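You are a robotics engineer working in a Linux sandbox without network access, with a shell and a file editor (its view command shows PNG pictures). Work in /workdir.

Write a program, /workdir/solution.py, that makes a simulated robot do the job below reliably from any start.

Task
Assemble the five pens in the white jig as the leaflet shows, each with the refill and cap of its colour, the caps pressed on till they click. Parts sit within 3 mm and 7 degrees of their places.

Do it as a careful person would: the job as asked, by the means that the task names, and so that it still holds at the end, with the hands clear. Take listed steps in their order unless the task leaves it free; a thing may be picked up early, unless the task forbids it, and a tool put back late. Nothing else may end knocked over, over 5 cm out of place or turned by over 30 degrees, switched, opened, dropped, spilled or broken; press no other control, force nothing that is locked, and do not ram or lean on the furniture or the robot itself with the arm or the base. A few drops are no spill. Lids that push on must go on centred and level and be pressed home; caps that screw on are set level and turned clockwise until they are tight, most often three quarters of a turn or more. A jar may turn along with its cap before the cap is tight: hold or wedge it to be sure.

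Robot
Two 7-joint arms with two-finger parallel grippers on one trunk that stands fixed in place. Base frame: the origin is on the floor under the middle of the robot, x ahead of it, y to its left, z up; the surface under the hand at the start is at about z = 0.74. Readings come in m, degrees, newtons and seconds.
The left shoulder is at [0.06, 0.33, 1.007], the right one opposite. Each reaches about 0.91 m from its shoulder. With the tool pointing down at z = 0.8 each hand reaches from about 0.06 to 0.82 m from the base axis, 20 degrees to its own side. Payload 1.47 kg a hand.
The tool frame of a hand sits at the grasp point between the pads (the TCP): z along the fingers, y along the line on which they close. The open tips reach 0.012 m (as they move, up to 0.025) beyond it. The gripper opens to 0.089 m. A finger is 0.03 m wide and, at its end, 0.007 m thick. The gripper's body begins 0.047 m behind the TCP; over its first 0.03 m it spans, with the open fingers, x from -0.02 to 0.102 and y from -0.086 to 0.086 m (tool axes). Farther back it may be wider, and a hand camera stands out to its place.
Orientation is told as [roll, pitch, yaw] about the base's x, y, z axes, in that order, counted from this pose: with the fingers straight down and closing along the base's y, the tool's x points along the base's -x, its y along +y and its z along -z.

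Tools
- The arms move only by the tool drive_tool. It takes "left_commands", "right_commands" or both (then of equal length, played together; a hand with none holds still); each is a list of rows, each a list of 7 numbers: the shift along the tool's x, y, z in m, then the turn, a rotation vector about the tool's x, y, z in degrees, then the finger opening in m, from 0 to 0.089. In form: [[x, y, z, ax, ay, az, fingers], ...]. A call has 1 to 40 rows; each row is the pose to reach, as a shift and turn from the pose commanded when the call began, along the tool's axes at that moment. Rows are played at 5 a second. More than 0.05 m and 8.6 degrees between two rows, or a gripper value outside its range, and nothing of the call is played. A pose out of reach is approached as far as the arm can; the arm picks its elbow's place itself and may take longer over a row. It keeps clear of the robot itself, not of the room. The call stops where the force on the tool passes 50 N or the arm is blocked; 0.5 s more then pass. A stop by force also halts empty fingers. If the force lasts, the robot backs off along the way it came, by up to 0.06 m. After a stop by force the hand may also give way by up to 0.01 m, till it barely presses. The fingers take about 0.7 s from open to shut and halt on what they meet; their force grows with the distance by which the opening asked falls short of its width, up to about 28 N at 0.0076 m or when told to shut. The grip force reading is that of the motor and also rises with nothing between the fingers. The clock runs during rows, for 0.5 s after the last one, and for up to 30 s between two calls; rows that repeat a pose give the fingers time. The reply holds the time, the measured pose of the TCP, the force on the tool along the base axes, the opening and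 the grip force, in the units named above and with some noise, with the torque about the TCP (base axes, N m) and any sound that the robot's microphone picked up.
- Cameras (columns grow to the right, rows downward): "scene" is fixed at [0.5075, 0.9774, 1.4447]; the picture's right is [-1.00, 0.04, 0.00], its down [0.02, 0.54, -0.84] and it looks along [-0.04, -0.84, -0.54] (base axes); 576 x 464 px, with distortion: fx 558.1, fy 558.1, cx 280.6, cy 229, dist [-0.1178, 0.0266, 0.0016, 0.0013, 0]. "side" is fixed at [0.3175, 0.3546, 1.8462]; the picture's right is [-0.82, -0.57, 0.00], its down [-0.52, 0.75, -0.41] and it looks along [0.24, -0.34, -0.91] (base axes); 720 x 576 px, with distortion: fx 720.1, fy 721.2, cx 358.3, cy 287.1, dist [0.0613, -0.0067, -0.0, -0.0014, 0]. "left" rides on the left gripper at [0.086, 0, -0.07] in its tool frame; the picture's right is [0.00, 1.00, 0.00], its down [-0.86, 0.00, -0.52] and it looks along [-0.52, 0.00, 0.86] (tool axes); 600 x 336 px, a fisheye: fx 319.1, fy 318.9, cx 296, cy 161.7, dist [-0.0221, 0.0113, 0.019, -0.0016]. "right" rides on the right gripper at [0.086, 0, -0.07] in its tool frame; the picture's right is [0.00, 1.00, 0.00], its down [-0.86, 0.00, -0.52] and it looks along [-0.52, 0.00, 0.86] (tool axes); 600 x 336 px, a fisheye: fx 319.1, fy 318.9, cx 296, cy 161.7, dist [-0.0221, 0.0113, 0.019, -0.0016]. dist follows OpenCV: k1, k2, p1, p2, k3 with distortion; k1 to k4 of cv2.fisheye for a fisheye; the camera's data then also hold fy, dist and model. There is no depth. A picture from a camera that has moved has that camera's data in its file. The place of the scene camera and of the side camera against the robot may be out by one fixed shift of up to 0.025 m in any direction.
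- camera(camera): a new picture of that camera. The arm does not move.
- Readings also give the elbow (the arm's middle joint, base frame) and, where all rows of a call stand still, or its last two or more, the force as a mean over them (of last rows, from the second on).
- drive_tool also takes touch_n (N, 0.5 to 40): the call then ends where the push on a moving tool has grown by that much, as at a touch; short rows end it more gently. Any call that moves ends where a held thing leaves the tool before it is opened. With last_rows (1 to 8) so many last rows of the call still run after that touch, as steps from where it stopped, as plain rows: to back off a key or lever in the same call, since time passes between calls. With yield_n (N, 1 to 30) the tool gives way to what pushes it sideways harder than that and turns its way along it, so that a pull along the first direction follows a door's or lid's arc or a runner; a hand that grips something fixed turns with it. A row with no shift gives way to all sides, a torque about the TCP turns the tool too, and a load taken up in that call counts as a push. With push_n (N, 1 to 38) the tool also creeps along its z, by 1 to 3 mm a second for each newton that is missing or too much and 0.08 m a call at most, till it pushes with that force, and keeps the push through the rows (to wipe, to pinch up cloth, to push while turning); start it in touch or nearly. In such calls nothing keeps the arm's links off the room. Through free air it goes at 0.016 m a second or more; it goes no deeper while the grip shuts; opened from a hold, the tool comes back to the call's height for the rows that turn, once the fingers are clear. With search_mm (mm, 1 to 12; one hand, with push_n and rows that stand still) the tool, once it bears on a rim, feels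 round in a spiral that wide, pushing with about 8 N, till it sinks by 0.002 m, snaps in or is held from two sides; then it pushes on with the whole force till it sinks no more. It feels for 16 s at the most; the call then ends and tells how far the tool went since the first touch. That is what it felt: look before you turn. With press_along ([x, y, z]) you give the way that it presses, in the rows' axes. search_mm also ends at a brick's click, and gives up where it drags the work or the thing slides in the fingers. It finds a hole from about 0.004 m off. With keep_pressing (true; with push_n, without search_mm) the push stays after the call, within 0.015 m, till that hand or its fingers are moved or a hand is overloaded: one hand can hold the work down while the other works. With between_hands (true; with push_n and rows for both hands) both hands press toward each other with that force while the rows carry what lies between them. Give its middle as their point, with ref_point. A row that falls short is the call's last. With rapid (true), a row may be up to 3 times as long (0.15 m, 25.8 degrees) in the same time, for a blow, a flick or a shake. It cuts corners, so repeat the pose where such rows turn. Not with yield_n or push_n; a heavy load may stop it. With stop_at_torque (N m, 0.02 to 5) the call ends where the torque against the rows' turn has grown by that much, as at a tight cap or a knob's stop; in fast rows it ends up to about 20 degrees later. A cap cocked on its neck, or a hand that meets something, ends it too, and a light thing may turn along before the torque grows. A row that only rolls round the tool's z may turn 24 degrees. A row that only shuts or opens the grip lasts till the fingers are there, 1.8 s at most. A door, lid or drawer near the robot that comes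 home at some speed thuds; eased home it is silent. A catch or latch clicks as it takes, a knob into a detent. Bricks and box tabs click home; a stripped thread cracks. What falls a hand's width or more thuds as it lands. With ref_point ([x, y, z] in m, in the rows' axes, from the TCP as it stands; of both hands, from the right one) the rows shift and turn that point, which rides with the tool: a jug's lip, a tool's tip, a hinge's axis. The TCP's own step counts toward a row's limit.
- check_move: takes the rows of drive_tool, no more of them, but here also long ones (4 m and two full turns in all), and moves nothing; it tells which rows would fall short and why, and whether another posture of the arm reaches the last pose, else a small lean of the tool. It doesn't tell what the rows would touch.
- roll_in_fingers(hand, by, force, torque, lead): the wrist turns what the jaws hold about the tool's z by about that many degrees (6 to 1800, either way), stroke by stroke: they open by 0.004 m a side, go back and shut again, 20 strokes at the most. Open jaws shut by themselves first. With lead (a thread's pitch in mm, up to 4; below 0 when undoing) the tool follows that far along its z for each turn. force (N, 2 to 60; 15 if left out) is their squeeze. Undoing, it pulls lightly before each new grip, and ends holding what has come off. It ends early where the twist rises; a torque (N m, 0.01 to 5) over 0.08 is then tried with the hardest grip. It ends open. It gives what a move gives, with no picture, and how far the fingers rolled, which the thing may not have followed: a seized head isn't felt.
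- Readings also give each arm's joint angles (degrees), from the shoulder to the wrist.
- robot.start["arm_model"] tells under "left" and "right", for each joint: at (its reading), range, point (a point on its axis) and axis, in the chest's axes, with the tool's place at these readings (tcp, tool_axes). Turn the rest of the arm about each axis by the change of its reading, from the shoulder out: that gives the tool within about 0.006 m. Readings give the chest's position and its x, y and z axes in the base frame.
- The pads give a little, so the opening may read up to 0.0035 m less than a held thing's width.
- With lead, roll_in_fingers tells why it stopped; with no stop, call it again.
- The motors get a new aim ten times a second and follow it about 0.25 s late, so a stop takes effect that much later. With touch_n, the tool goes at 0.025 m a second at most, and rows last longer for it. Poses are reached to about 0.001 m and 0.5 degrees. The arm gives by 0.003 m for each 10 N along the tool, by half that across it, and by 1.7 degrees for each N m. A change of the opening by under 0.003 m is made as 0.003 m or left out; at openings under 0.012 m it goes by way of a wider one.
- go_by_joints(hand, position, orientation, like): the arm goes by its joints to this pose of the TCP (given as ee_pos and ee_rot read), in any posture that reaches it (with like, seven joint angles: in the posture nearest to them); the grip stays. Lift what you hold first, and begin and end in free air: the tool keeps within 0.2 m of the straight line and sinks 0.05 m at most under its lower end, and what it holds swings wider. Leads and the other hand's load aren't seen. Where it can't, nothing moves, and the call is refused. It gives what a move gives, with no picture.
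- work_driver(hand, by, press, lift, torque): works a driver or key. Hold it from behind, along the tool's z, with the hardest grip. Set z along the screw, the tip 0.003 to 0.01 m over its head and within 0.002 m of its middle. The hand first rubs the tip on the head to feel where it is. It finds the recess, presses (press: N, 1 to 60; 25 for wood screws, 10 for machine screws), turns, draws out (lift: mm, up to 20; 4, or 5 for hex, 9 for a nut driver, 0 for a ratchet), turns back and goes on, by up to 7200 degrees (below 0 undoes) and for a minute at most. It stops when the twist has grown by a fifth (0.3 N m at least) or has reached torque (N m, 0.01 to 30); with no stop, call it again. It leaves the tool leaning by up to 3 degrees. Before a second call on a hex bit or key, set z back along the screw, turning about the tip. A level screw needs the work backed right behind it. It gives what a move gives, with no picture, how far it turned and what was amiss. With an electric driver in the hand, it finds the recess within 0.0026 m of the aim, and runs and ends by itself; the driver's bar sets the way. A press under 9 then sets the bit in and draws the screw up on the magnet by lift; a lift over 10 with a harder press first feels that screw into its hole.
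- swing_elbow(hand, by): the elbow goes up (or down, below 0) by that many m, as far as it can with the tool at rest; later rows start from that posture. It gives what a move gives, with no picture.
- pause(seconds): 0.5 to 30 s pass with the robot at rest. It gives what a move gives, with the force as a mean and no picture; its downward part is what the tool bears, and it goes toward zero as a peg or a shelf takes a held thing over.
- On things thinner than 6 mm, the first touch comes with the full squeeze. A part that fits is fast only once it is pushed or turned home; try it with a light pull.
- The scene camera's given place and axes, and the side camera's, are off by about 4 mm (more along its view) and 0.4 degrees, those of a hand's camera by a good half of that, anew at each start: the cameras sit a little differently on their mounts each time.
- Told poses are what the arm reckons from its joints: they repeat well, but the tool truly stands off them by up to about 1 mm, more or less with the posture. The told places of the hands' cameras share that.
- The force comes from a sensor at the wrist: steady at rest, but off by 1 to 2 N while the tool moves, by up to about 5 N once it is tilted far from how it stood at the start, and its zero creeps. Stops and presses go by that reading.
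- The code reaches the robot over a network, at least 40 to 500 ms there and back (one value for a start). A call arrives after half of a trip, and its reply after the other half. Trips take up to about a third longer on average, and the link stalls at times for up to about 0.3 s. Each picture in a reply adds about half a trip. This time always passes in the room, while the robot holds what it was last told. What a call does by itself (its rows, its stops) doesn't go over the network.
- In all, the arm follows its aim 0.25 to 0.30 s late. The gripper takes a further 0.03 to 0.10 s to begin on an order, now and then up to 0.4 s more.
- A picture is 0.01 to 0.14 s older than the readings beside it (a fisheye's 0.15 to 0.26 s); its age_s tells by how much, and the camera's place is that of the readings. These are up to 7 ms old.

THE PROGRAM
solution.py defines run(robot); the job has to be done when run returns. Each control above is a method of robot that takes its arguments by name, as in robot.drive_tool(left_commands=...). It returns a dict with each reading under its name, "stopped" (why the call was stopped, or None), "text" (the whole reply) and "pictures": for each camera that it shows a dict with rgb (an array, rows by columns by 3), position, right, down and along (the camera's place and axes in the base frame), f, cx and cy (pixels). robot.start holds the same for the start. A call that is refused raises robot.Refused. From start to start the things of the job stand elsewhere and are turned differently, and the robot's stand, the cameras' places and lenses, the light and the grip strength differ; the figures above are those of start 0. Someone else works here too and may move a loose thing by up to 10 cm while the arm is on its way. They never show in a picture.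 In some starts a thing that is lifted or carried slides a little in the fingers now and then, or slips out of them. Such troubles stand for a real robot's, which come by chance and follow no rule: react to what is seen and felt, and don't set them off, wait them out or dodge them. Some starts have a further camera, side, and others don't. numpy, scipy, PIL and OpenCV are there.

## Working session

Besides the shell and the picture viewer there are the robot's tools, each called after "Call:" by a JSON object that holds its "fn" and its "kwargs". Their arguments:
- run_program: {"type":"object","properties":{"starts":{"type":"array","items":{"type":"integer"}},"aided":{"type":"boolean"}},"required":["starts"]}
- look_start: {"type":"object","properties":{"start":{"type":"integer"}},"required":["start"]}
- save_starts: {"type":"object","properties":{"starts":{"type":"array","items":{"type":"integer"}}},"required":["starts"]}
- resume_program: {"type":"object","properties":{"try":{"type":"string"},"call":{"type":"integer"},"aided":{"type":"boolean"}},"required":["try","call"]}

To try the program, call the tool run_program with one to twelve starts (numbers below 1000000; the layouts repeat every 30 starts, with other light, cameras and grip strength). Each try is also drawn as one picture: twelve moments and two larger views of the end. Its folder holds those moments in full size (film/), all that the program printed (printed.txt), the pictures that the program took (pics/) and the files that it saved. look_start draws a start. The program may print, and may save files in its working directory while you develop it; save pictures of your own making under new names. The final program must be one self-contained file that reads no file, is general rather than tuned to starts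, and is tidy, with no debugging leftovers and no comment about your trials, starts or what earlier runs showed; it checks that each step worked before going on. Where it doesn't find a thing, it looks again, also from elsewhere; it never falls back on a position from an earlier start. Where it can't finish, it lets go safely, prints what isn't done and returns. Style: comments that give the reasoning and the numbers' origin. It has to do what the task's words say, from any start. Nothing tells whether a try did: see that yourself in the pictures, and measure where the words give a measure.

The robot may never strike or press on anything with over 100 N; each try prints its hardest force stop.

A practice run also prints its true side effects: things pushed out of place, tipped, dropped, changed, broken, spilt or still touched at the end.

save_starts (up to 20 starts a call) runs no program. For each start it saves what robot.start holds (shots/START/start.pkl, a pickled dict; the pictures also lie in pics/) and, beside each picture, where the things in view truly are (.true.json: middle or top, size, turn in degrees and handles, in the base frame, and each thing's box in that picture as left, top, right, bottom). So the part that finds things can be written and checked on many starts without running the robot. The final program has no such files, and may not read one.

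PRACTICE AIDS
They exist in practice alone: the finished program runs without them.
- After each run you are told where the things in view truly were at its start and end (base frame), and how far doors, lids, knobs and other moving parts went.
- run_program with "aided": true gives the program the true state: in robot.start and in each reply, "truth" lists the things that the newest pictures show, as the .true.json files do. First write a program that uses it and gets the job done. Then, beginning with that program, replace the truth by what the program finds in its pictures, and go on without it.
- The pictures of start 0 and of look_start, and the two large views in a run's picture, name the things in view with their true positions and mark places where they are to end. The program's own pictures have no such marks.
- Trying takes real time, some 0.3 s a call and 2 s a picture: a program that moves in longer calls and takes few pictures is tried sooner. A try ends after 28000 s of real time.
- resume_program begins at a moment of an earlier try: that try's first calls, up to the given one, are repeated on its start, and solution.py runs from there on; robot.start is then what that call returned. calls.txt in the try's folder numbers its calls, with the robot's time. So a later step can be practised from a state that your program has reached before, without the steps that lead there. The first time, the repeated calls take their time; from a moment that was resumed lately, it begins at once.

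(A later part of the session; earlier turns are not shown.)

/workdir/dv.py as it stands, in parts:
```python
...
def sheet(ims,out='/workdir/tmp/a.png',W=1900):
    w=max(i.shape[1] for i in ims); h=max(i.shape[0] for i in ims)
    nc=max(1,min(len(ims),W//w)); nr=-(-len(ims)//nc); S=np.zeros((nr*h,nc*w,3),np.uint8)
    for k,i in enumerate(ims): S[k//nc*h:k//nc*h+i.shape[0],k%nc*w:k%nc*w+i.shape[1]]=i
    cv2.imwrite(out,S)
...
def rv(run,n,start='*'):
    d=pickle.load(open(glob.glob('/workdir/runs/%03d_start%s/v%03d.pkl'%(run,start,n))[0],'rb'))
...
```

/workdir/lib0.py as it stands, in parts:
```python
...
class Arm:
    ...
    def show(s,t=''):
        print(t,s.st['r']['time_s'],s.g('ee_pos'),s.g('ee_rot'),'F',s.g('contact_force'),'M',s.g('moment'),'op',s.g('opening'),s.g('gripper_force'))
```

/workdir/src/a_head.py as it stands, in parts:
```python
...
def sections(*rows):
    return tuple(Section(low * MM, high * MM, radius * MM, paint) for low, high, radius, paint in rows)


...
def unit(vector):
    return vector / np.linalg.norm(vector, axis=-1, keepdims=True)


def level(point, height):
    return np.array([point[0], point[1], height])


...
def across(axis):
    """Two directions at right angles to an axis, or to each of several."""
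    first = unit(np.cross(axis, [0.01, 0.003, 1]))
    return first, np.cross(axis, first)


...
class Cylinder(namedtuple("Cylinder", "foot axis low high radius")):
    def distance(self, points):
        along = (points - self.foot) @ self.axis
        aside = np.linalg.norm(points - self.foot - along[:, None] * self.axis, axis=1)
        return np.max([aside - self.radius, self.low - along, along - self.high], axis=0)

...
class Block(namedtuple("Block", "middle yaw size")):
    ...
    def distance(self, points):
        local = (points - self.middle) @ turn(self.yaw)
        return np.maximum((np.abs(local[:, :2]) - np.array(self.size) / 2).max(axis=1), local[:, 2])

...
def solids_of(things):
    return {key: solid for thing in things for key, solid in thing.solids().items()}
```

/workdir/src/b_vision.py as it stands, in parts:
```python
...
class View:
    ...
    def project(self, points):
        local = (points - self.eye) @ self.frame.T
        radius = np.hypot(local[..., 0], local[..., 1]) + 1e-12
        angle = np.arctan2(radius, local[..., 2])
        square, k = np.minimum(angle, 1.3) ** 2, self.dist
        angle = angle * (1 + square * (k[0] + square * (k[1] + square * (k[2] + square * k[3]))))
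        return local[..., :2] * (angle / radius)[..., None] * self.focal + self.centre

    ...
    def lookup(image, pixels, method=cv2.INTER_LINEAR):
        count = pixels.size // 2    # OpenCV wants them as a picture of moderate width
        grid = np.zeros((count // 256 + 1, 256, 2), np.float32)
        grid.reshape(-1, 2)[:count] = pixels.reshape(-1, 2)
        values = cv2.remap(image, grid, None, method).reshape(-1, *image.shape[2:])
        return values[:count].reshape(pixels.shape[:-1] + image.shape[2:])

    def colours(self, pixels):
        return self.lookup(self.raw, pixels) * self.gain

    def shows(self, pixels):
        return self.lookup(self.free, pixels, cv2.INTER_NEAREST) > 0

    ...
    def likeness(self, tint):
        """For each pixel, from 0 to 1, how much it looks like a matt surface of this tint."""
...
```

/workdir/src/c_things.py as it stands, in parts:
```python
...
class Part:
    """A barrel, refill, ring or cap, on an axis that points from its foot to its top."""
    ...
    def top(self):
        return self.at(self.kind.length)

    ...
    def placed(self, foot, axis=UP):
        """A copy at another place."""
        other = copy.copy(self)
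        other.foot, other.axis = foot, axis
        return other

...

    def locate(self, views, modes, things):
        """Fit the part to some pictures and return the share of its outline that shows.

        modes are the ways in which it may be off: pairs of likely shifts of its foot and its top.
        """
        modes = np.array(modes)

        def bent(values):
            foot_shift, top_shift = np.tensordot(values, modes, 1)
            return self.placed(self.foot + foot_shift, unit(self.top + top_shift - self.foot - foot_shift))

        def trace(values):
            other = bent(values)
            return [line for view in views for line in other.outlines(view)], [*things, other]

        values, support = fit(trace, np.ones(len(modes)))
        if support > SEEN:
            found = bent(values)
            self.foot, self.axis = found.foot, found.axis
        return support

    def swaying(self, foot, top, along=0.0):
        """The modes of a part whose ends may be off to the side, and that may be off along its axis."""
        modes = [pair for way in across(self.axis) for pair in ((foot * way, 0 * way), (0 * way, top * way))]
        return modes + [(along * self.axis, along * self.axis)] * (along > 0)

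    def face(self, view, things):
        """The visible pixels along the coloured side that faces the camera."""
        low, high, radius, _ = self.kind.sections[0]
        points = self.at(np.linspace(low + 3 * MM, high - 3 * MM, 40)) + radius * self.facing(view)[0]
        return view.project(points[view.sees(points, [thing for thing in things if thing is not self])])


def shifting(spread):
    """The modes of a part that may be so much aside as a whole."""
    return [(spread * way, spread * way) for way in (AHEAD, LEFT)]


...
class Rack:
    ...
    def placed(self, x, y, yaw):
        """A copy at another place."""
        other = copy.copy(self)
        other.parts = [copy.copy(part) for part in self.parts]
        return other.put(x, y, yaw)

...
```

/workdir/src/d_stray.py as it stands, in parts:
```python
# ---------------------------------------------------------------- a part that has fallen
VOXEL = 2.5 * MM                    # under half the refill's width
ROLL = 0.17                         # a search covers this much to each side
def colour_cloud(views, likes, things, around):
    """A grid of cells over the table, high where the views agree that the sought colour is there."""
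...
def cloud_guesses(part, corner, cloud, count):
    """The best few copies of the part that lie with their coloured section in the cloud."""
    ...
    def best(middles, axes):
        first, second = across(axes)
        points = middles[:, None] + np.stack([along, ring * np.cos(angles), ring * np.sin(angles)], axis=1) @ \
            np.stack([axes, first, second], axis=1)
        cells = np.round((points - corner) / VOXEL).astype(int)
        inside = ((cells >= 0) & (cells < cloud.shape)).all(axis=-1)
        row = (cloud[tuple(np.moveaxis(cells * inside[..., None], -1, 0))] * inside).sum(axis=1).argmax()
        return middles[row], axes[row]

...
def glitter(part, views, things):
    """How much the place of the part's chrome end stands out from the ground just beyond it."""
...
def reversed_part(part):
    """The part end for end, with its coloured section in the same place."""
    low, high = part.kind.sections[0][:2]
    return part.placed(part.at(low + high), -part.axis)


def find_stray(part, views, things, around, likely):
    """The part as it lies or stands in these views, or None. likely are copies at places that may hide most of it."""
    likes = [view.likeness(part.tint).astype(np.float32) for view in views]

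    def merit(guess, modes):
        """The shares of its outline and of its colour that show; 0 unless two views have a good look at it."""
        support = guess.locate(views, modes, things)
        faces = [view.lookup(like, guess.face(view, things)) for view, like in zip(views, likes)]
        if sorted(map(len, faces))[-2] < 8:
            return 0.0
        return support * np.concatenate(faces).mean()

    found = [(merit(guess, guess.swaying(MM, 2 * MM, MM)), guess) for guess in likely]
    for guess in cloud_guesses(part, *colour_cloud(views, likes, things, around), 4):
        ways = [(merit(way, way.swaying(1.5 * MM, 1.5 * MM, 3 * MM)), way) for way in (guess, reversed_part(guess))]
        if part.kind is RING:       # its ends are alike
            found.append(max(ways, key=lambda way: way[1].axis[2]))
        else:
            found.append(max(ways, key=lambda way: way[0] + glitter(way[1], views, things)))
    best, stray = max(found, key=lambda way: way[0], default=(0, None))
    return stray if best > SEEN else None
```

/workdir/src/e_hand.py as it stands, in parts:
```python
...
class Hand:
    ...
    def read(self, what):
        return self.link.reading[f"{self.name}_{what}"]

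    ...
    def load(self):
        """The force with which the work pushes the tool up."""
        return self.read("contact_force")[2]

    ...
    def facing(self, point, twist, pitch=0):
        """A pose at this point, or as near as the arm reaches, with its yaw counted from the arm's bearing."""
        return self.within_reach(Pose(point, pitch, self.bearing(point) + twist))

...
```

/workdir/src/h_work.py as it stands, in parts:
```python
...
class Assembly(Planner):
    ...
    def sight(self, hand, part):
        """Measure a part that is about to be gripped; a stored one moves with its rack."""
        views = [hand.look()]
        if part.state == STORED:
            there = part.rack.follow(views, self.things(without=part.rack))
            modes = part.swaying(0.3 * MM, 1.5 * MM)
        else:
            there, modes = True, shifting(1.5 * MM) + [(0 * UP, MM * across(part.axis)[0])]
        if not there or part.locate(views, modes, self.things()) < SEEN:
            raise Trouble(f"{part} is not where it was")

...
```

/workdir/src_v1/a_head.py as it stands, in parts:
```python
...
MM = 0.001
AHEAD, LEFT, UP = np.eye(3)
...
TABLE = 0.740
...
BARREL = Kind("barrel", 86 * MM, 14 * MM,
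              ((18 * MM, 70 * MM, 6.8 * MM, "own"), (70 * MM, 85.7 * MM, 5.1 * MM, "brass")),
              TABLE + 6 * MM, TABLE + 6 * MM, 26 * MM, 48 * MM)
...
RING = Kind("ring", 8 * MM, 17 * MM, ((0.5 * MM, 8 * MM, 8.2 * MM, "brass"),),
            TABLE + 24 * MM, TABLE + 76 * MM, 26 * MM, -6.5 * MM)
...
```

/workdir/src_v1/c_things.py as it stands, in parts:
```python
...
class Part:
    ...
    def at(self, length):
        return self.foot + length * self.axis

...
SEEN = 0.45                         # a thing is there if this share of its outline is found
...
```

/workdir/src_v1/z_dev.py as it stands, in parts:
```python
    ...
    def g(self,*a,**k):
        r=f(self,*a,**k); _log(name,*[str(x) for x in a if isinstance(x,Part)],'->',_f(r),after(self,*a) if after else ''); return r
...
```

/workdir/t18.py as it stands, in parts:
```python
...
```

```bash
        Each step also takes back how far the arm has given way to the side.
        """
        def step(down):
            hand.drive([hand.row(pose.at_height(hand.position[2] - down))] * 2)

        zero, start, clicks = hand.load, hand.position[2], self.link.clicks
        for _ in range(25):
            step(2 * MM)
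            if self.link.clicks > clicks or hand.load - zero > limit or start - hand.position[2] > 8 * MM:
                break
        for _ in range(6):
            if hand.load - zero < 2:
                break
            step(-min(0.6 * (hand.load - zero), 6) * MM)

    def set_held(self, hand, yaw, stray):
        """Put the held part in its place, press a cap on if the hold is firm enough, and let go."""
        part, clicks = hand.held, self.link.clicks
        kind = part.kind
        upright = self.hold.carrying
        hole = self.lower(hand, yaw, stray)
        upright = self.hold.carrying(hole, yaw)
        if kind is CAP and self.hold.lean < STEEP and self.link.clicks == clicks:
            self.press(hand, upright, 30)
        if kind is CAP and self.link.clicks > clicks:
            self.clicked.add(part.pen)
        if kind in (RING, CAP):     # these leave the pen as they were led
            hand.follow([upright.at_height(hand.position[2])])
        hand.grip(kind.width + GAP)
        part.foot, part.axis = level(hole, kind.seated), UP
        hand.rise(max(part.top[2], kind.entry, hand.position[2] - FINGERTIP) + 15 * MM + FINGERTIP)
        self.confirm(hand, part)

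    def confirm(self, hand, part):
        """Look whether the part and those below it sit in their places."""
        view_point = level(self.seat(part), max(part.top[2], part.kind.entry) + 15 * MM)
        if abs(hand.pose.pitch) > STEEP or np.linalg.norm(hand.position - view_point) > 2 * FINGERTIP:
            hand.travel(self.over(hand, view_point), opening=part.kind.width + GAP)
        part.state = SET
        if not self.sight_pen(hand.look(), part.pen)[1]:
            raise Trouble(f"{part} is not seen in its place")

    def push(self, part, limit):
        """Press on the top of a standing part with the shut fingertips. Returns whether it clicked."""
        hand, clicks = self.nearest(part.top), self.link.clicks
        pose = self.over(hand, part.top)
        hand.travel(pose.at(pose.position + 12 * MM * UP), opening=0)
        hand.follow([pose.at(pose.position - 4 * MM * UP)], 2 * MM, touch_n=3)
        if self.link.clicks == clicks:
            self.press(hand, pose, limit)
        hand.rise(pose.position[2] + 15 * MM, 10 * MM)
        return self.link.clicks > clicks

    # ---- one part, and all of them

    def advance(self, part):
        """Do what brings the part nearer to its seat from where it is."""
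        kind, seat = part.kind, self.seat(part)
        if part.state == LOOSE and part.upright and np.linalg.norm((part.top - seat)[:2]) < 10 * MM:
            if abs(part.foot[2] - kind.seated) < 3.5 * MM:              # it fell into its place
                return self.confirm(self.nearest(seat), part)
            if kind is REFILL and part.foot[2] < kind.caught and part.misses < 3:       # it hangs in the barrel
                self.push(part, 4)
                part.state = LOST
                return None
        stray, plan = part.state == LOOSE, self.plan(part)
        self.pick(part, plan)
        return self.put_down(plan.hand) if plan.put is None else self.set_held(plan.hand, plan.put, stray)

    def let_go(self):
        """Put down what a hand still holds."""
        for hand in self.hands:
            if hand.held:
                try:
                    self.put_down(hand)
                except Trouble as trouble:
                    print(f"Letting go: {trouble}.")
                    hand.grip(hand.opening + GAP)

    def install(self, part):
        """Bring a part to its seat from wherever it is or falls. Returns whether that worked."""
        for _ in range(TRIES):
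            try:
                if part.state == LOST and not self.seek(part):
                    print(f"Searched everywhere for {part}.")
                    return False
                self.advance(part)
                if part.state == SET and part.kind is CAP and part.pen not in self.clicked:
                    if not self.push(part, 28):
                        raise Trouble(f"{part} did not click")
                    self.clicked.add(part.pen)
                if part.state == SET:
                    return True
            except Trouble as trouble:
                print(f"Trying again: {trouble}.")
                self.let_go()
                part.state, part.misses = LOST, part.misses + 1
        return False

    def work(self):
        """Do the job, kind by kind as the leaflet shows. Returns what is not done."""
        for hand in self.hands:
            hand.park()
        for hand in self.racks:
            self.survey(hand)
        undone = {}
        for kind in KINDS:
            for part in self.parts:
                if part.kind is kind and part.pen not in undone and not self.install(part):
                    undone[part.pen] = f"{part} is not in its place"
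        return list(undone.values())


def run(robot):
    job = Assembly(robot)
    try:
        undone = job.work()
    except Trouble as trouble:
        undone = [str(trouble)]
    for hand in job.hands:
        hand.park()
    print("Not done: " + "; ".join(undone) + "." if undone else "All five pens are assembled.")


E
rm src/f_work.py
cat > dv.py <<'E'
# dev helpers: load the sources, make views from pickles, draw overlays
import glob,pickle,sys,os,types,time
_src=''.join(open(f).read() for f in sorted(glob.glob('/workdir/src/[a-y]_*.py')))
exec(compile(_src,'core','exec'))
np.set_printoptions(suppress=True,linewidth=200)
def overlay(v,outlines,things=(),sc=3,box=None,mask=True):
    im=(255*(v.rgb[...,::-1]/255.)**0.75).astype(np.uint8); im=cv2.resize(im,None,fx=sc,fy=sc,interpolation=cv2.INTER_CUBIC)
    if mask:
        for c in cv2.findContours(1-v.free,cv2.RETR_LIST,cv2.CHAIN_APPROX_SIMPLE)[0]: cv2.polylines(im,[(c*sc+sc//2).astype(np.int32)],True,(255,255,0),1)
    if outlines:
        e=Edges(outlines,things)
        if len(e.pixels):
            o,w=e.measure(2.0)
            for p,a,b in zip(e.pixels,o,w):
                cv2.circle(im,tuple(np.round(((p+0.5)*sc-0.5)*8).astype(int)),8,(0,255,0) if abs(a)<1.2 and b>0.3 else (255,0,255),-1,cv2.LINE_AA,3)
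    if box: im=im[max(box[1],0)*sc:box[3]*sc,max(box[0],0)*sc:box[2]*sc]
    return im.copy()
def sheet(ims,out='/workdir/tmp/a.png',W=1900):
    w=max(i.shape[1] for i in ims); h=max(i.shape[0] for i in ims)
    nc=max(1,min(len(ims),W//w)); nr=-(-len(ims)//nc); S=np.zeros((nr*h,nc*w,3),np.uint8)
    for k,i in enumerate(ims): S[k//nc*h:k//nc*h+i.shape[0],k%nc*w:k%nc*w+i.shape[1]]=i
    cv2.imwrite(out,S)
KN={k.name:k for k in KINDS}
def rv(run,n,start='*'):
    d=pickle.load(open(glob.glob('/workdir/runs/%03d_start%s/v%03d.pkl'%(run,start,n))[0],'rb'))
    v=View(d['picture'],types.SimpleNamespace(position=d['position'],axes=d['axes'],opening=d['opening'],mount=d['mount'],gain=d['gain'],offset=d.get('offset',np.zeros(3))))
    v.rgb=d['picture']['rgb']; v.truth=d['truth']; v.d=d; return v
def world(v):
    """an Assembly with the knowledge that the program had when it took the view"""
    c=Assembly(types.SimpleNamespace(start={})); d=v.d; c.jig=d['jig'] and Jig(*d['jig'])
    for r,(found,pose) in zip(c.racks.values(),d['racks']):
        if found: r.put(*pose)
    for p,(p.state,p.pen,p.foot,p.axis,tint,p.misses) in ((p,x) for p,x in zip(c.parts,d['parts'])): p.tint=DARK if tint is not None and np.allclose(tint,DARK) else tint
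    for h in c.hands: h.parked=h.name!=d['hand']
    return c
E
python3 - <<'E'
s=open('/workdir/dv.py').read()
s=s.replace("    for p,(p.state,p.pen,p.foot,p.axis,tint,p.misses) in ((p,x) for p,x in zip(c.parts,d['parts'])): p.tint=DARK if tint is not None and np.allclose(tint,DARK) else tint\n","    for p,x in zip(c.parts,d['parts']):\n        p.state,p.pen,p.foot,p.axis,tint,p.misses=x; p.tint=DARK if tint is not None and np.allclose(tint,DARK) else tint\n")
open('/workdir/dv.py','w').write(s)
E
cat > t18.py <<'E'
# offline test of the finder on run 018
from dv import *
import re
rows=[];ims=[]
for st in sys.argv[1].split(','):
    loose=[]; racks={}
    for line in open(f'runs/018_start{st}/log.txt'):
        m=re.search(r'EXP (\w+) (\d) (\d) views (\d+) drop \[(.*?)\]',line)
        if not m: continue
        kind,pen,slot,n0=KN[m[1]],int(m[2]),int(m[3]),int(m[4]); drop=np.array(m[5].split(),float)
        views=[rv(18,n0+k,st) for k in range(4)]; d=views[0].d; jig=Jig(*d['jig'])
        left=kind in (BARREL,REFILL)
        rack=Rack((BARREL,REFILL) if left else (RING,CAP),d['rack'][1]); have={(x[0],x[1]):x for x in d['rack'][2]}
        rack.put(*d['rack'][0])
        for p in rack.parts:
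            x=have.get((p.kind.name,p.slot))
            if x: p.pen,p.tint=x[2],(BRASS if p.kind is RING else x[6])
            else: p.state=LOST
        racks[left]=rack
        part=[p for p in rack.parts if p.kind is kind and p.slot==slot][0]; part.pen=pen
        if kind is not RING:
            x=[x for x in rv(18,n0-1,st).d['rack'][2] if x[0]==kind.name and x[1]==slot][0]; part.tint=DARK if np.allclose(x[6],DARK) else x[6]
        things=[jig,*racks.values(),*(p for r in racks.values() for p in r.stored),*loose]
        t=time.time(); f=find_stray(part,views,things,drop,[part.placed(rack.home(part)),part.placed(level(jig.hole(pen),kind.seated))] if kind is BARREL else [part.placed(rack.home(part))]); t=time.time()-t
        if f is None: print(st,n0,kind.name,pen,'NOT FOUND'); continue
        loose.append(f); e=''
        for th in views[-1].truth+views[0].truth:
            if kind.name in th['name'] and 'centre' in th and np.linalg.norm(np.array(th['centre'])-f.middle)<0.02: e=f"err {np.round((np.array(th['centre'])-f.middle)*1000,1)} tilt {th['tilt']}"
        print(st,n0,kind.name,pen,'%.1fs'%t,f.middle.round(3),'tilt %.0f'%np.degrees(np.arccos(f.axis[2])),'glit %.2f %.2f'%(glitter(f,views,things),glitter(reversed_part(f),views,things)),e,flush=True)
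        v=max(views,key=lambda v:len(Edges(f.outlines(v),things).pixels)-np.linalg.norm(v.project(f.middle)-[300,120])*0.1); c=v.project(f.middle).astype(int)
        im=overlay(v,f.outlines(v),things,2,mask=False); cv2.circle(im,tuple((v.project(f.at(-0.004))*2).astype(int)),3,(0,255,255),-1)
        im=cv2.copyMakeBorder(im,200,200,200,200,0)[c[1]*2+200-110:c[1]*2+200+110,c[0]*2+200-110:c[0]*2+200+110].copy(); cv2.putText(im,f'{st}:{n0}',(3,14),0,0.5,(0,255,255),1); ims.append(im)
sheet(ims,'/workdir/tmp/a%s.png'%sys.argv[1][0],1100)
E
(python3 t18.py 1,3 > tmp/o1.txt 2>&1 &  python3 t18.py 4,5 > tmp/o2.txt 2>&1; wait); cat tmp/o1.txt tmp/o2.txt
```

```text
1 12 barrel 3 6.1s [0.555 0.136 0.748] tilt 92 glit 0.55 0.72 err [ 0.7  0.3 -0.8] tilt 90
1 18 barrel 4 5.0s [ 0.551 -0.025  0.749] tilt 95 glit 0.41 0.42 err [ 2.1  0.1 -1.7] tilt 90
1 24 barrel 2 4.6s [0.517 0.119 0.753] tilt 105 glit 0.71 0.42 err [ 1.3  0.4 -3.4] tilt 96
1 30 refill 0 4.1s [0.546 0.151 0.752] tilt 76 glit 0.19 0.00 err [ 0.1  0.8 -1.4] tilt 78
1 36 refill 1 3.8s [0.49  0.199 0.744] tilt 91 glit 0.18 0.19 err [ 0.4  0.1 -1.2] tilt 90
1 51 ring 2 2.5s [0.477 0.114 0.75 ] tilt 52 glit 0.75 0.80 
1 57 ring 4 2.7s [ 0.607 -0.096  0.771] tilt 10 glit 0.36 0.00 err [ 0.2 -0.6 -3.2] tilt 0
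1 63 cap 0 4.4s [0.511 0.098 0.748] tilt 97 glit 0.33 0.44 err [-7.6 -1.4 -1.9] tilt 90
1 69 cap 1 4.2s [0.564 0.077 0.75 ] tilt 80 glit 0.69 0.52 
1 75 cap 3 NOT FOUND
3 12 barrel 1 4.8s [ 0.509 -0.004  0.753] tilt 107 glit 0.45 0.56 err [-0.2 -1.1 -5.8] tilt 90
3 18 barrel 3 NOT FOUND
3 24 barrel 4 4.7s [ 0.516 -0.118  0.748] tilt 92 glit 0.48 0.53 err [-0.2 -1.3 -1.4] tilt 90
3 30 refill 0 5.4s [0.529 0.016 0.745] tilt 89 glit 0.19 0.00 err [-0.2 -0.5 -1.5] tilt 90
3 36 refill 2 2.9s [0.666 0.022 0.745] tilt 92 glit 0.36 0.04 err [ 4.5 -8.8 -1.9] tilt 90
3 51 ring 1 2.9s [ 0.444 -0.056  0.745] tilt 5 glit 0.36 0.35 err [ 0.4  0.1 -1.3] tilt 0
3 57 ring 4 3.5s [ 0.463 -0.097  0.745] tilt 1 glit 0.31 0.30 err [ 0.6  0.  -1.4] tilt 0
3 63 cap 2 3.6s [ 0.487 -0.034  0.748] tilt 96 glit 0.32 0.18 
3 69 cap 0 3.6s [ 0.454 -0.127  0.748] tilt 87 glit 0.78 0.55 err [-2.2 -7.1 -2.3] tilt 90
3 75 cap 3 3.3s [ 0.567 -0.174  0.748] tilt 91 glit 0.49 0.54 
4 12 barrel 1 NOT FOUND
4 18 barrel 3 5.4s [ 0.558 -0.111  0.749] tilt 95 glit 0.44 0.70 err [-2.5  0.4 -1.9] tilt 90
4 24 barrel 4 4.1s [0.424 0.019 0.757] tilt 127 glit 0.56 0.37 err [-8.4 -8.4 -9.9] tilt 90
4 30 refill 0 3.8s [ 0.566 -0.007  0.744] tilt 91 glit 0.31 0.23 err [-2.6 -0.7 -0.9] tilt 90
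4 36 refill 2 2.1s [ 0.715 -0.079  0.745] tilt 91 glit 0.59 0.20 err [-3.8 -2.  -1.7] tilt 90
4 51 ring 3 2.7s [ 0.683 -0.263  0.771] tilt 23 glit 0.44 0.00 err [ 0.2 -2.2 -3.1] tilt 0
4 57 ring 4 2.5s [ 0.527 -0.3    0.771] tilt 5 glit 0.49 0.00 err [-0.2 -0.9 -2.7] tilt 0
4 63 cap 0 2.9s [ 0.54  -0.217  0.749] tilt 89 glit 0.39 0.37 err [ 0.8 -0.8 -2.7] tilt 90
4 69 cap 3 4.0s [ 0.542 -0.144  0.748] tilt 92 glit 0.50 0.29 
5 12 barrel 3 4.4s [ 0.599 -0.061  0.768] tilt 49 glit 0.66 0.62 err [-0.5  0.5  0.4] tilt 52
5 18 barrel 0 4.8s [ 0.474 -0.009  0.752] tilt 100 glit 0.44 0.47 err [-0.3 -0.4 -5. ] tilt 90
5 24 barrel 2 5.3s [0.417 0.079 0.749] tilt 81 glit 0.93 0.35 err [ 0.4  0.4 -2. ] tilt 90
5 30 refill 4 4.6s [0.429 0.105 0.745] tilt 92 glit 0.15 0.23 err [-0.8  0.4 -2.1] tilt 90
5 36 refill 1 3.8s [0.594 0.138 0.782] tilt 91 glit 0.29 0.15 err [-3.6 10.8 12.6] tilt 2
5 51 ring 0 4.0s [0.453 0.061 0.744] tilt 16 glit 0.53 0.51 err [-0.5  0.3 -0.3] tilt 0
5 57 ring 2 2.9s [ 0.467 -0.046  0.749] tilt 84 glit 0.60 0.54 
5 63 cap 0 3.5s [ 0.462 -0.026  0.752] tilt 66 glit 0.75 0.34 
5 69 cap 1 3.8s [ 0.463 -0.134  0.748] tilt 95 glit 0.73 0.46 
5 75 cap 3 NOT FOUND
```

View /workdir/tmp/a1.png

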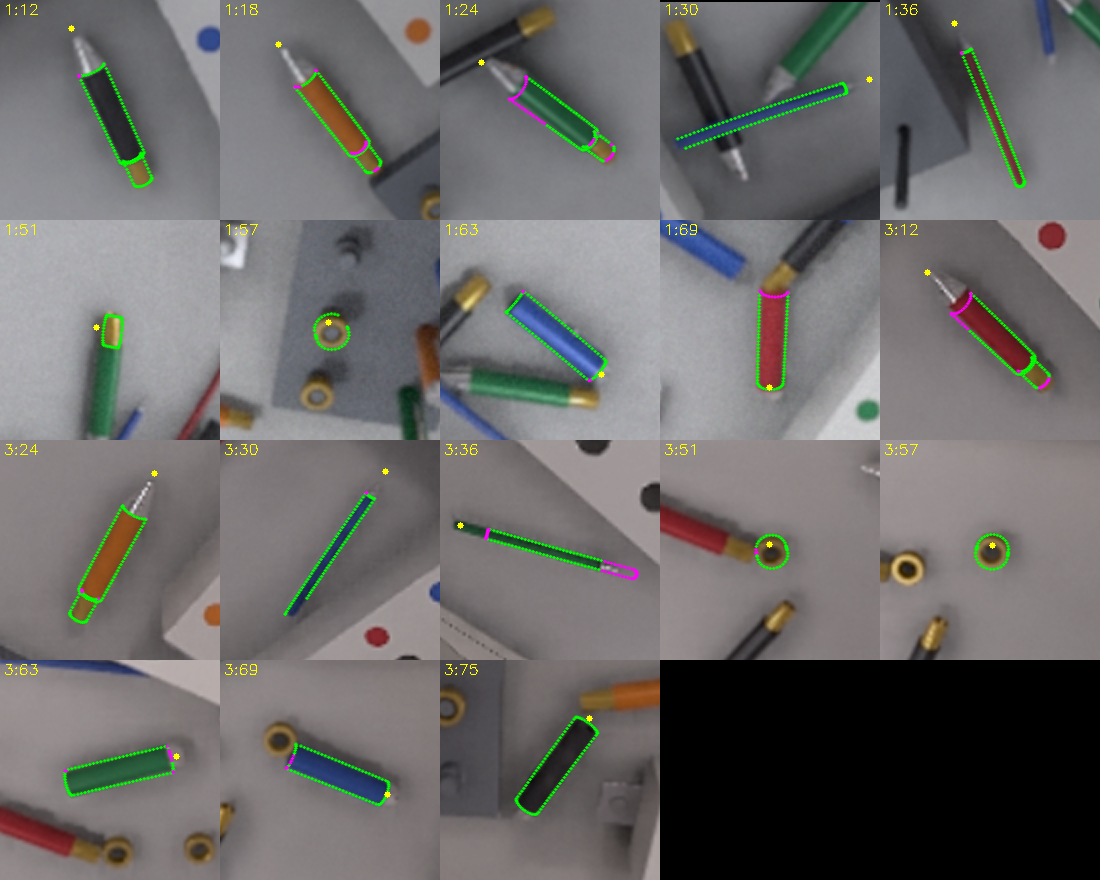

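```bash
cd /workdir; python3 - <<'E'
s=open('src/d_stray.py').read()
a=s.index('def find_stray(')
s=s[:a]+'''def rested(part, things):
    """The part standing or lying level, whichever is nearer, on the block or table beneath it."""
    kind, middle = part.kind, part.middle
    ground = max([TABLE] + [solid.middle[2] for solid in solids_of(things).values() if isinstance(solid, Block)
                            and solid.middle[2] < middle[2] and solid.distance(level(middle, TABLE)[None]) < 0])
    if kind is RING or part.axis[2] > 0.7:
        return part.placed(level(middle, ground))
    axis = unit(level(part.axis, 0))
    return part.placed(level(middle, ground + kind.width / 2) - kind.length / 2 * axis, axis)


def find_stray(part, views, things, around, likely):
    """The part as it lies or stands in these views, or None. likely are copies at places that may hide most of it."""
    likes = [view.likeness(part.tint).astype(np.float32) for view in views]

    def fitted(guess, modes):
        """Fit a guess coarsely, then finely. Its merit is the shares of its outline and of its colour that show."""
        guess.locate(views, modes, things, least=0)
        support = guess.locate(views, 0.4 * np.array(modes), things, least=0)
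        faces = [view.lookup(like, guess.face(view, things)) for view, like in zip(views, likes)]
        well_seen = sum(len(face) >= 8 for face in faces) >= 2
        return support * np.concatenate(faces).mean() if well_seen else 0.0, guess

    def best_way(guess):
        """The views lie close together and tell height least well; so resting level is the first thought."""
        flat = rested(guess, things)
        merit, flat = fitted(flat, flat.sliding(2.5 * MM))
        free = fitted(guess, guess.sliding(2 * MM) + [(5 * MM * UP, 0 * UP), (0 * UP, 5 * MM * UP)])
        return (merit, flat) if merit > free[0] - 0.08 else free

    found = [fitted(guess, guess.swaying(MM, 2 * MM, MM)) for guess in likely]
    for guess in cloud_guesses(part, *colour_cloud(views, likes, things, around), 4):
        if part.kind is RING:       # its ends are alike
            found.append(best_way(guess if guess.axis[2] > 0 else reversed_part(guess)))
        else:
            ways = [best_way(way) for way in (reversed_part(guess), guess)]
            found.append(max(ways, key=lambda way: way[0] + glitter(way[1], views, things)))
        if found[-1][0] > 0.75:
            break
    best, stray = max(found, key=lambda way: way[0], default=(0, None))
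    return stray if best > SEEN else None


'''
open('src/d_stray.py','w').write(s)
s=open('src/c_things.py').read()
s=s.replace("def locate(self, views, modes, things):","def locate(self, views, modes, things, least=SEEN):")
s=s.replace('''        modes are the ways in which it may be off: pairs of likely shifts of its foot and its top.
''','''        modes are the ways in which it may be off: pairs of likely shifts of its foot and its top.
        It keeps its place if less than the least share shows.
''')
s=s.replace('''        if support > SEEN:
            found = bent(values)''','''        if support > least:
            found = bent(values)''')
s=s.replace('''    def face(self''','''    def sliding(self, spread):
        """The modes of a part that may be off on a level surface: shifted, and turned if it lies."""
        swing = spread * across(self.axis)[0]
        return shifting(spread) + [(-swing, swing)] * (not self.upright)

    def face(self''')
open('src/c_things.py','w').write(s)
s=open('src/h_work.py').read()
s=s.replace("shifting(1.5 * MM) + [(0 * UP, MM * across(part.axis)[0])]","part.sliding(1.5 * MM)")
open('src/h_work.py','w').write(s)
s=open('t18.py').read()
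s=s.replace("loose.append(f); e=''","loose.append(f); e=''; rows.append((st,n0,kind.name,pen,f.foot,f.axis,f.tint,solids_of(things)))")
s+="pickle.dump([(*r[:7],{k:(type(x).__name__,tuple(x)) for k,x in r[7].items()}) for r in rows],open('tmp/f18_%s.pkl'%sys.argv[1][0],'wb'))\n"
open('t18.py','w').write(s)
E
(python3 t18.py 1,3 > tmp/o1.txt 2>&1 &  python3 t18.py 4,5 > tmp/o2.txt 2>&1; wait); cat tmp/o1.txt tmp/o2.txt; python3 -c "
import cv2,numpy as np
cv2.imwrite('tmp/a.png',np.vstack([cv2.imread('tmp/a1.png'),cv2.imread('tmp/a4.png')]))"
```

```text
1 12 barrel 3 13.9s [0.555 0.133 0.747] tilt 90 glit 0.83 0.57 err [1.  2.9 0. ] tilt 90
1 18 barrel 4 4.4s [ 0.551 -0.025  0.747] tilt 90 glit 0.44 0.43 err [ 2.1  0.4 -0. ] tilt 90
1 24 barrel 2 4.4s [0.517 0.119 0.75 ] tilt 98 glit 0.71 0.51 err [ 1.3  0.2 -0.3] tilt 96
1 30 refill 0 3.7s [0.546 0.151 0.752] tilt 78 glit 0.18 0.00 err [-0.3  0.9 -1.2] tilt 78
1 36 refill 1 3.7s [0.489 0.199 0.743] tilt 90 glit 0.18 0.19 err [0.7 0.2 0.3] tilt 90
1 51 ring 2 1.7s [0.567 0.102 0.748] tilt 88 glit 0.79 0.67 
1 57 ring 4 2.2s [ 0.673 -0.081  0.758] tilt 0 glit 0.41 0.42 err [-0.2 -0.5  0. ] tilt 0
1 63 cap 0 3.3s [0.503 0.099 0.747] tilt 90 glit 0.57 0.36 err [-0.5 -2.  -1. ] tilt 90
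1 69 cap 1 3.8s [0.567 0.071 0.747] tilt 90 glit 0.37 0.00 
1 75 cap 3 NOT FOUND
3 12 barrel 1 4.7s [ 0.509 -0.004  0.747] tilt 90 glit 0.58 0.75 err [ 0.2 -1.1 -0. ] tilt 90
3 18 barrel 3 10.9s [ 0.379 -0.07   0.747] tilt 90 glit 0.92 0.34 err [-2.8  0.2 -0. ] tilt 90
3 24 barrel 4 4.3s [ 0.516 -0.118  0.747] tilt 90 glit 0.49 0.59 err [-0.3 -1.1 -0. ] tilt 90
3 30 refill 0 3.7s [0.529 0.017 0.743] tilt 90 glit 0.19 0.00 err [-0.3 -0.5  0.2] tilt 90
3 36 refill 2 10.0s [0.668 0.021 0.743] tilt 90 glit 0.32 0.04 err [ 3.2 -7.7  0.3] tilt 90
3 51 ring 1 2.6s [ 0.409 -0.077  0.749] tilt 75 glit 0.42 0.42 
3 57 ring 4 3.6s [ 0.443 -0.057  0.746] tilt 21 glit 0.66 0.60 err [ 0.6  0.7 -2. ] tilt 0
3 63 cap 2 3.2s [ 0.492 -0.04   0.747] tilt 90 glit 0.31 0.26 
3 69 cap 0 4.0s [ 0.454 -0.127  0.747] tilt 90 glit 0.76 0.51 err [-2. -7. -1.] tilt 90
3 75 cap 3 4.1s [ 0.567 -0.174  0.747] tilt 90 glit 0.52 0.52 
4 12 barrel 1 5.6s [0.58  0.017 0.747] tilt 90 glit 0.49 0.00 err [-2.8  0.1 -0. ] tilt 90
4 18 barrel 3 11.9s [ 0.557 -0.114  0.747] tilt 90 glit 0.90 0.47 err [-2.3  2.9 -0. ] tilt 90
4 24 barrel 4 9.4s [0.428 0.021 0.763] tilt 145 glit 0.29 0.43 
4 30 refill 0 4.3s [ 0.566 -0.008  0.743] tilt 90 glit 0.37 0.20 err [-2.7 -0.4  0.3] tilt 90
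4 36 refill 2 7.3s [ 0.714 -0.079  0.743] tilt 90 glit 0.11 0.00 err [-2.9 -1.7  0.2] tilt 90
4 51 ring 3 1.8s [ 0.412 -0.131  0.75 ] tilt 55 glit 0.66 0.50 
4 57 ring 4 1.6s [ 0.594 -0.215  0.744] tilt 0 glit 0.28 0.28 err [ 0.3 -0.4  0. ] tilt 0
4 63 cap 0 4.8s [ 0.54  -0.217  0.747] tilt 90 glit 0.50 0.37 err [ 0.7 -0.8 -1. ] tilt 90
4 69 cap 3 3.6s [ 0.542 -0.144  0.747] tilt 90 glit 0.49 0.29 
5 12 barrel 3 10.8s [ 0.596 -0.06   0.77 ] tilt 128 glit 1.30 0.75 err [ 2.1  0.4 -1.5] tilt 52
5 18 barrel 0 4.4s [ 0.474 -0.009  0.747] tilt 90 glit 0.42 0.60 err [-0.3  0.4 -0. ] tilt 90
5 24 barrel 2 13.7s [0.416 0.078 0.747] tilt 90 glit 0.86 0.33 err [0.9 0.5 0. ] tilt 90
5 30 refill 4 3.7s [0.428 0.105 0.743] tilt 90 glit 0.15 0.21 err [-0.3  0.3  0.3] tilt 90
5 36 refill 1 3.9s [0.594 0.138 0.782] tilt 91 glit 0.29 0.15 err [-3.6 10.8 12.8] tilt 2
5 51 ring 0 3.6s [0.452 0.061 0.744] tilt 0 glit 0.47 0.46 err [-0.4  0.3  0. ] tilt 0
5 57 ring 2 1.9s [ 0.467 -0.046  0.748] tilt 84 glit 0.58 0.54 
5 63 cap 0 7.6s [ 0.459 -0.011  0.747] tilt 90 glit 0.89 0.00 
5 69 cap 1 3.6s [ 0.463 -0.134  0.747] tilt 90 glit 0.67 0.49 
5 75 cap 3 NOT FOUND
```

View /workdir/tmp/a.png

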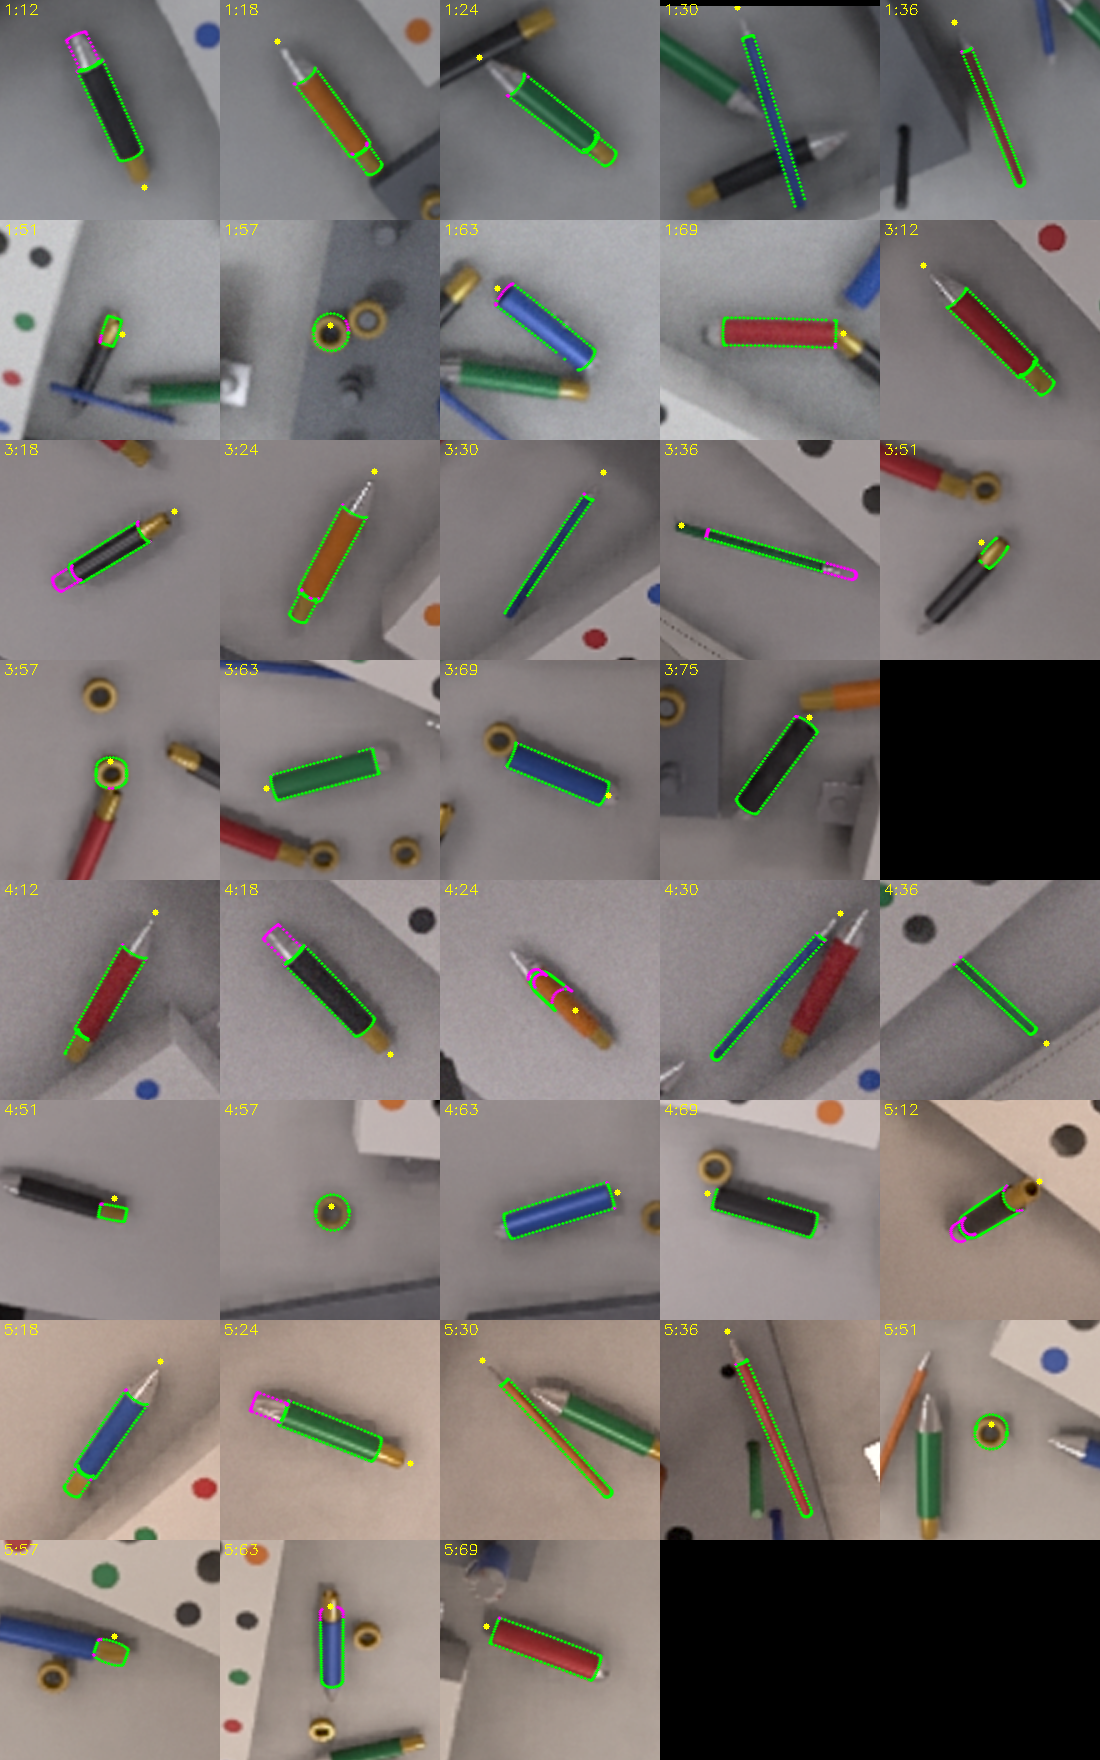

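```bash
cd /workdir; python3 - <<'E'
s=open('src/d_stray.py').read()
s=s.replace('''        row = (cloud[tuple(np.moveaxis(cells * inside[..., None], -1, 0))] * inside).sum(axis=1).argmax()
''','''        score = (cloud[tuple(np.moveaxis(cells * inside[..., None], -1, 0))] * inside).sum(axis=1)
        # Views from above leave the cloud too tall; the part is at its bottom.
        row = (score * (1 - 4 * (middles[:, 2] - TABLE))).argmax()
''')
s=s.replace('''        merit, flat = fitted(flat, flat.sliding(2.5 * MM))
        free = fitted(guess, guess.sliding(2 * MM) + [(5 * MM * UP, 0 * UP), (0 * UP, 5 * MM * UP)])
''','''        merit, flat = fitted(flat, flat.sliding(2.5 * MM) + [(5 * MM * flat.axis,) * 2] * (not flat.upright))
        free = fitted(guess, guess.swaying(3 * MM, 3 * MM, 5 * MM))
''')
s=s.replace("way[0] + glitter(way[1], views, things)","way[0] + glitter(way[1], views, things) * (part.kind is not BARREL)")
s=s.replace("    best, stray = max(found","    if DEBUG: print([(round(m,2),g.middle.round(3),g.axis.round(2)) for m,g in found])\n    best, stray = max(found")
s=s.replace("VOXEL = 2.5","DEBUG=False\nVOXEL = 2.5")
open('src/d_stray.py','w').write(s)
s=open('t18.py').read()
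s=s.replace("if f is None: print(st,n0,kind.name,pen,'NOT FOUND'); continue","if f is None:\n            import dv; dv.DEBUG=True; find_stray(part,views,things,drop,[]); dv.DEBUG=False; print(st,n0,kind.name,pen,'NOT FOUND'); continue")
open('t18.py','w').write(s)
E
(python3 t18.py 1,3 > tmp/o1.txt 2>&1 &  python3 t18.py 4,5 > tmp/o2.txt 2>&1; wait); cat tmp/o1.txt tmp/o2.txt | cut -c1-330
cat > t18b.py <<'E'
from dv import *
rows=sum((pickle.load(open(f'tmp/f18_{k}.pkl','rb')) for k in '14'),[]); ims=[]
for st,n0,kn,pen,foot,axis,tint,sol in rows:
    if kn not in ('cap','refill'): continue
    p=Part(KN[kn],None,0).placed(foot,axis); row=[]
    for k in range(4):
        v=rv(18,n0+k,st); _,side,_=p.facing(v); lo,hi=p.kind.sections[0][:2]; o=[]
        for s in (np.arange(lo-0.016,lo+0.008,0.0003),np.arange(hi-0.008,hi+0.016,0.0003)):
            P=p.at(s)[None]+np.arange(-0.011,0.011,0.0003)[:,None,None]*side
            o.append((255*(np.clip(v.colours(v.project(P))/200,0,1))**0.75).astype(np.uint8)[...,::-1])
        row+=[*o,np.zeros((len(o[0]),8,3),np.uint8)]
    im=np.hstack(row).copy(); cv2.putText(im,f'{st}:{n0}',(2,12),0,0.45,(0,255,255),1); ims.append(im)
sheet(ims,W=1500)
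E
python3 t18b.py
```

```text
1 12 barrel 3 5.9s [0.555 0.136 0.747] tilt 90 glit 0.57 0.78 err [0.8 0.4 0. ] tilt 90
1 18 barrel 4 4.4s [ 0.551 -0.025  0.747] tilt 90 glit 0.44 0.43 err [ 2.1  0.4 -0. ] tilt 90
1 24 barrel 2 4.9s [0.517 0.119 0.75 ] tilt 98 glit 0.71 0.51 err [ 1.3  0.2 -0.4] tilt 96
1 30 refill 0 3.4s [0.546 0.151 0.752] tilt 78 glit 0.18 0.00 err [-0.3  0.9 -1.2] tilt 78
1 36 refill 1 3.4s [0.489 0.199 0.743] tilt 90 glit 0.18 0.19 err [0.7 0.2 0.3] tilt 90
1 51 ring 2 2.1s [0.568 0.102 0.748] tilt 92 glit 0.67 0.79 
1 57 ring 4 1.9s [ 0.673 -0.081  0.758] tilt 0 glit 0.41 0.42 err [-0.2 -0.5  0. ] tilt 0
1 63 cap 0 3.6s [0.503 0.099 0.747] tilt 90 glit 0.57 0.36 err [-0.5 -2.  -1. ] tilt 90
1 69 cap 1 3.9s [0.567 0.071 0.747] tilt 90 glit 0.37 0.00 
[(np.float32(0.34), array([ 0.603, -0.039,  0.752]), array([ 1.  , -0.02, -0.  ])), (np.float32(0.14), array([ 0.53 , -0.035,  0.747]), array([ 0.08,  1.  , -0.  ])), (np.float32(0.13), array([ 0.604, -0.029,  0.747]), array([ 1.  , -0.03,  0.  ])), (np.float32(0.3), array([ 0.635, -0.001,  0.794]), array([-0.37, -0.35,  0.86]))
1 75 cap 3 NOT FOUND
3 12 barrel 1 5.1s [ 0.509 -0.004  0.747] tilt 90 glit 0.58 0.75 err [ 0.2 -1.1 -0. ] tilt 90
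3 18 barrel 3 9.9s [ 0.377 -0.07   0.747] tilt 90 glit 0.32 0.93 err [-0.6 -0.3  0. ] tilt 90
3 24 barrel 4 4.5s [ 0.516 -0.118  0.747] tilt 90 glit 0.49 0.59 err [-0.3 -1.1 -0. ] tilt 90
3 30 refill 0 4.0s [0.529 0.017 0.743] tilt 90 glit 0.19 0.00 err [-0.3 -0.5  0.2] tilt 90
3 36 refill 2 9.9s [0.675 0.006 0.743] tilt 90 glit 1.17 0.01 err [-4.3  7.1  0.2] tilt 90
3 51 ring 1 2.9s [ 0.444 -0.056  0.746] tilt 35 glit 0.48 0.43 err [ 0.4  0.  -1.8] tilt 0
3 57 ring 4 1.8s [ 0.463 -0.097  0.745] tilt 2 glit 0.31 0.30 err [ 0.6  0.  -1.4] tilt 0
3 63 cap 2 3.2s [ 0.492 -0.04   0.747] tilt 90 glit 0.31 0.26 
3 69 cap 0 3.4s [ 0.453 -0.134  0.747] tilt 90 glit 0.48 0.00 err [-1.   0.2 -1. ] tilt 90
3 75 cap 3 3.6s [ 0.567 -0.174  0.747] tilt 90 glit 0.52 0.52 
4 12 barrel 1 5.7s [0.58  0.017 0.747] tilt 90 glit 0.49 0.00 err [-2.8  0.2 -0. ] tilt 90
4 18 barrel 3 4.5s [ 0.558 -0.112  0.747] tilt 90 glit 0.47 0.86 err [-2.5  0.6  0. ] tilt 90
4 24 barrel 4 11.4s [0.42  0.015 0.751] tilt 119 glit 0.38 0.25 err [-4.  -4.1 -3.9] tilt 90
4 30 refill 0 4.4s [ 0.566 -0.008  0.743] tilt 90 glit 0.37 0.20 err [-2.7 -0.4  0.2] tilt 90
4 36 refill 2 3.4s [ 0.714 -0.079  0.743] tilt 90 glit 0.11 0.00 err [-2.9 -1.7  0.3] tilt 90
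4 51 ring 3 2.0s [ 0.412 -0.131  0.75 ] tilt 55 glit 0.67 0.50 
4 57 ring 4 1.7s [ 0.594 -0.214  0.746] tilt 3 glit 0.28 0.28 err [ 0.2 -0.5 -1.6] tilt 0
4 63 cap 0 4.7s [ 0.54  -0.217  0.747] tilt 90 glit 0.50 0.37 err [ 0.7 -0.8 -1. ] tilt 90
4 69 cap 3 3.5s [ 0.542 -0.144  0.747] tilt 90 glit 0.49 0.29 
5 12 barrel 3 4.9s [ 0.598 -0.06   0.768] tilt 51 glit 0.72 1.06 err [ 0.1  0.5 -0.1] tilt 52
5 18 barrel 0 5.1s [ 0.474 -0.009  0.747] tilt 90 glit 0.42 0.60 err [-0.3  0.4 -0. ] tilt 90
5 24 barrel 2 4.7s [0.418 0.079 0.747] tilt 90 glit 0.33 0.87 err [-1.1 -0.4 -0. ] tilt 90
5 30 refill 4 4.1s [0.428 0.105 0.743] tilt 90 glit 0.15 0.21 err [-0.3  0.3  0.2] tilt 90
5 36 refill 1 4.6s [0.594 0.138 0.782] tilt 91 glit 0.29 0.15 err [-3.6 10.8 12.8] tilt 2
5 51 ring 0 2.0s [0.452 0.061 0.744] tilt 0 glit 0.47 0.46 err [-0.4  0.3  0. ] tilt 0
5 57 ring 2 1.8s [ 0.467 -0.046  0.749] tilt 75 glit 0.57 0.50 
5 63 cap 0 3.6s [ 0.459 -0.011  0.747] tilt 90 glit 0.89 0.00 
5 69 cap 1 3.9s [ 0.463 -0.134  0.747] tilt 90 glit 0.67 0.49 
[(np.float32(0.4), array([ 0.294, -0.072,  0.751]), array([-0.76, -0.11, -0.64])), (np.float32(0.2), array([0.421, 0.075, 0.747]), array([ 0.9 ,  0.44, -0.  ])), (np.float32(0.24), array([0.575, 0.083, 0.799]), array([ 0.81,  0.31, -0.5 ])), (np.float32(0.23), array([0.495, 0.072, 0.829]), array([ 0.19, -0.71,  0.68]))]
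5 75 cap 3 NOT FOUND
```

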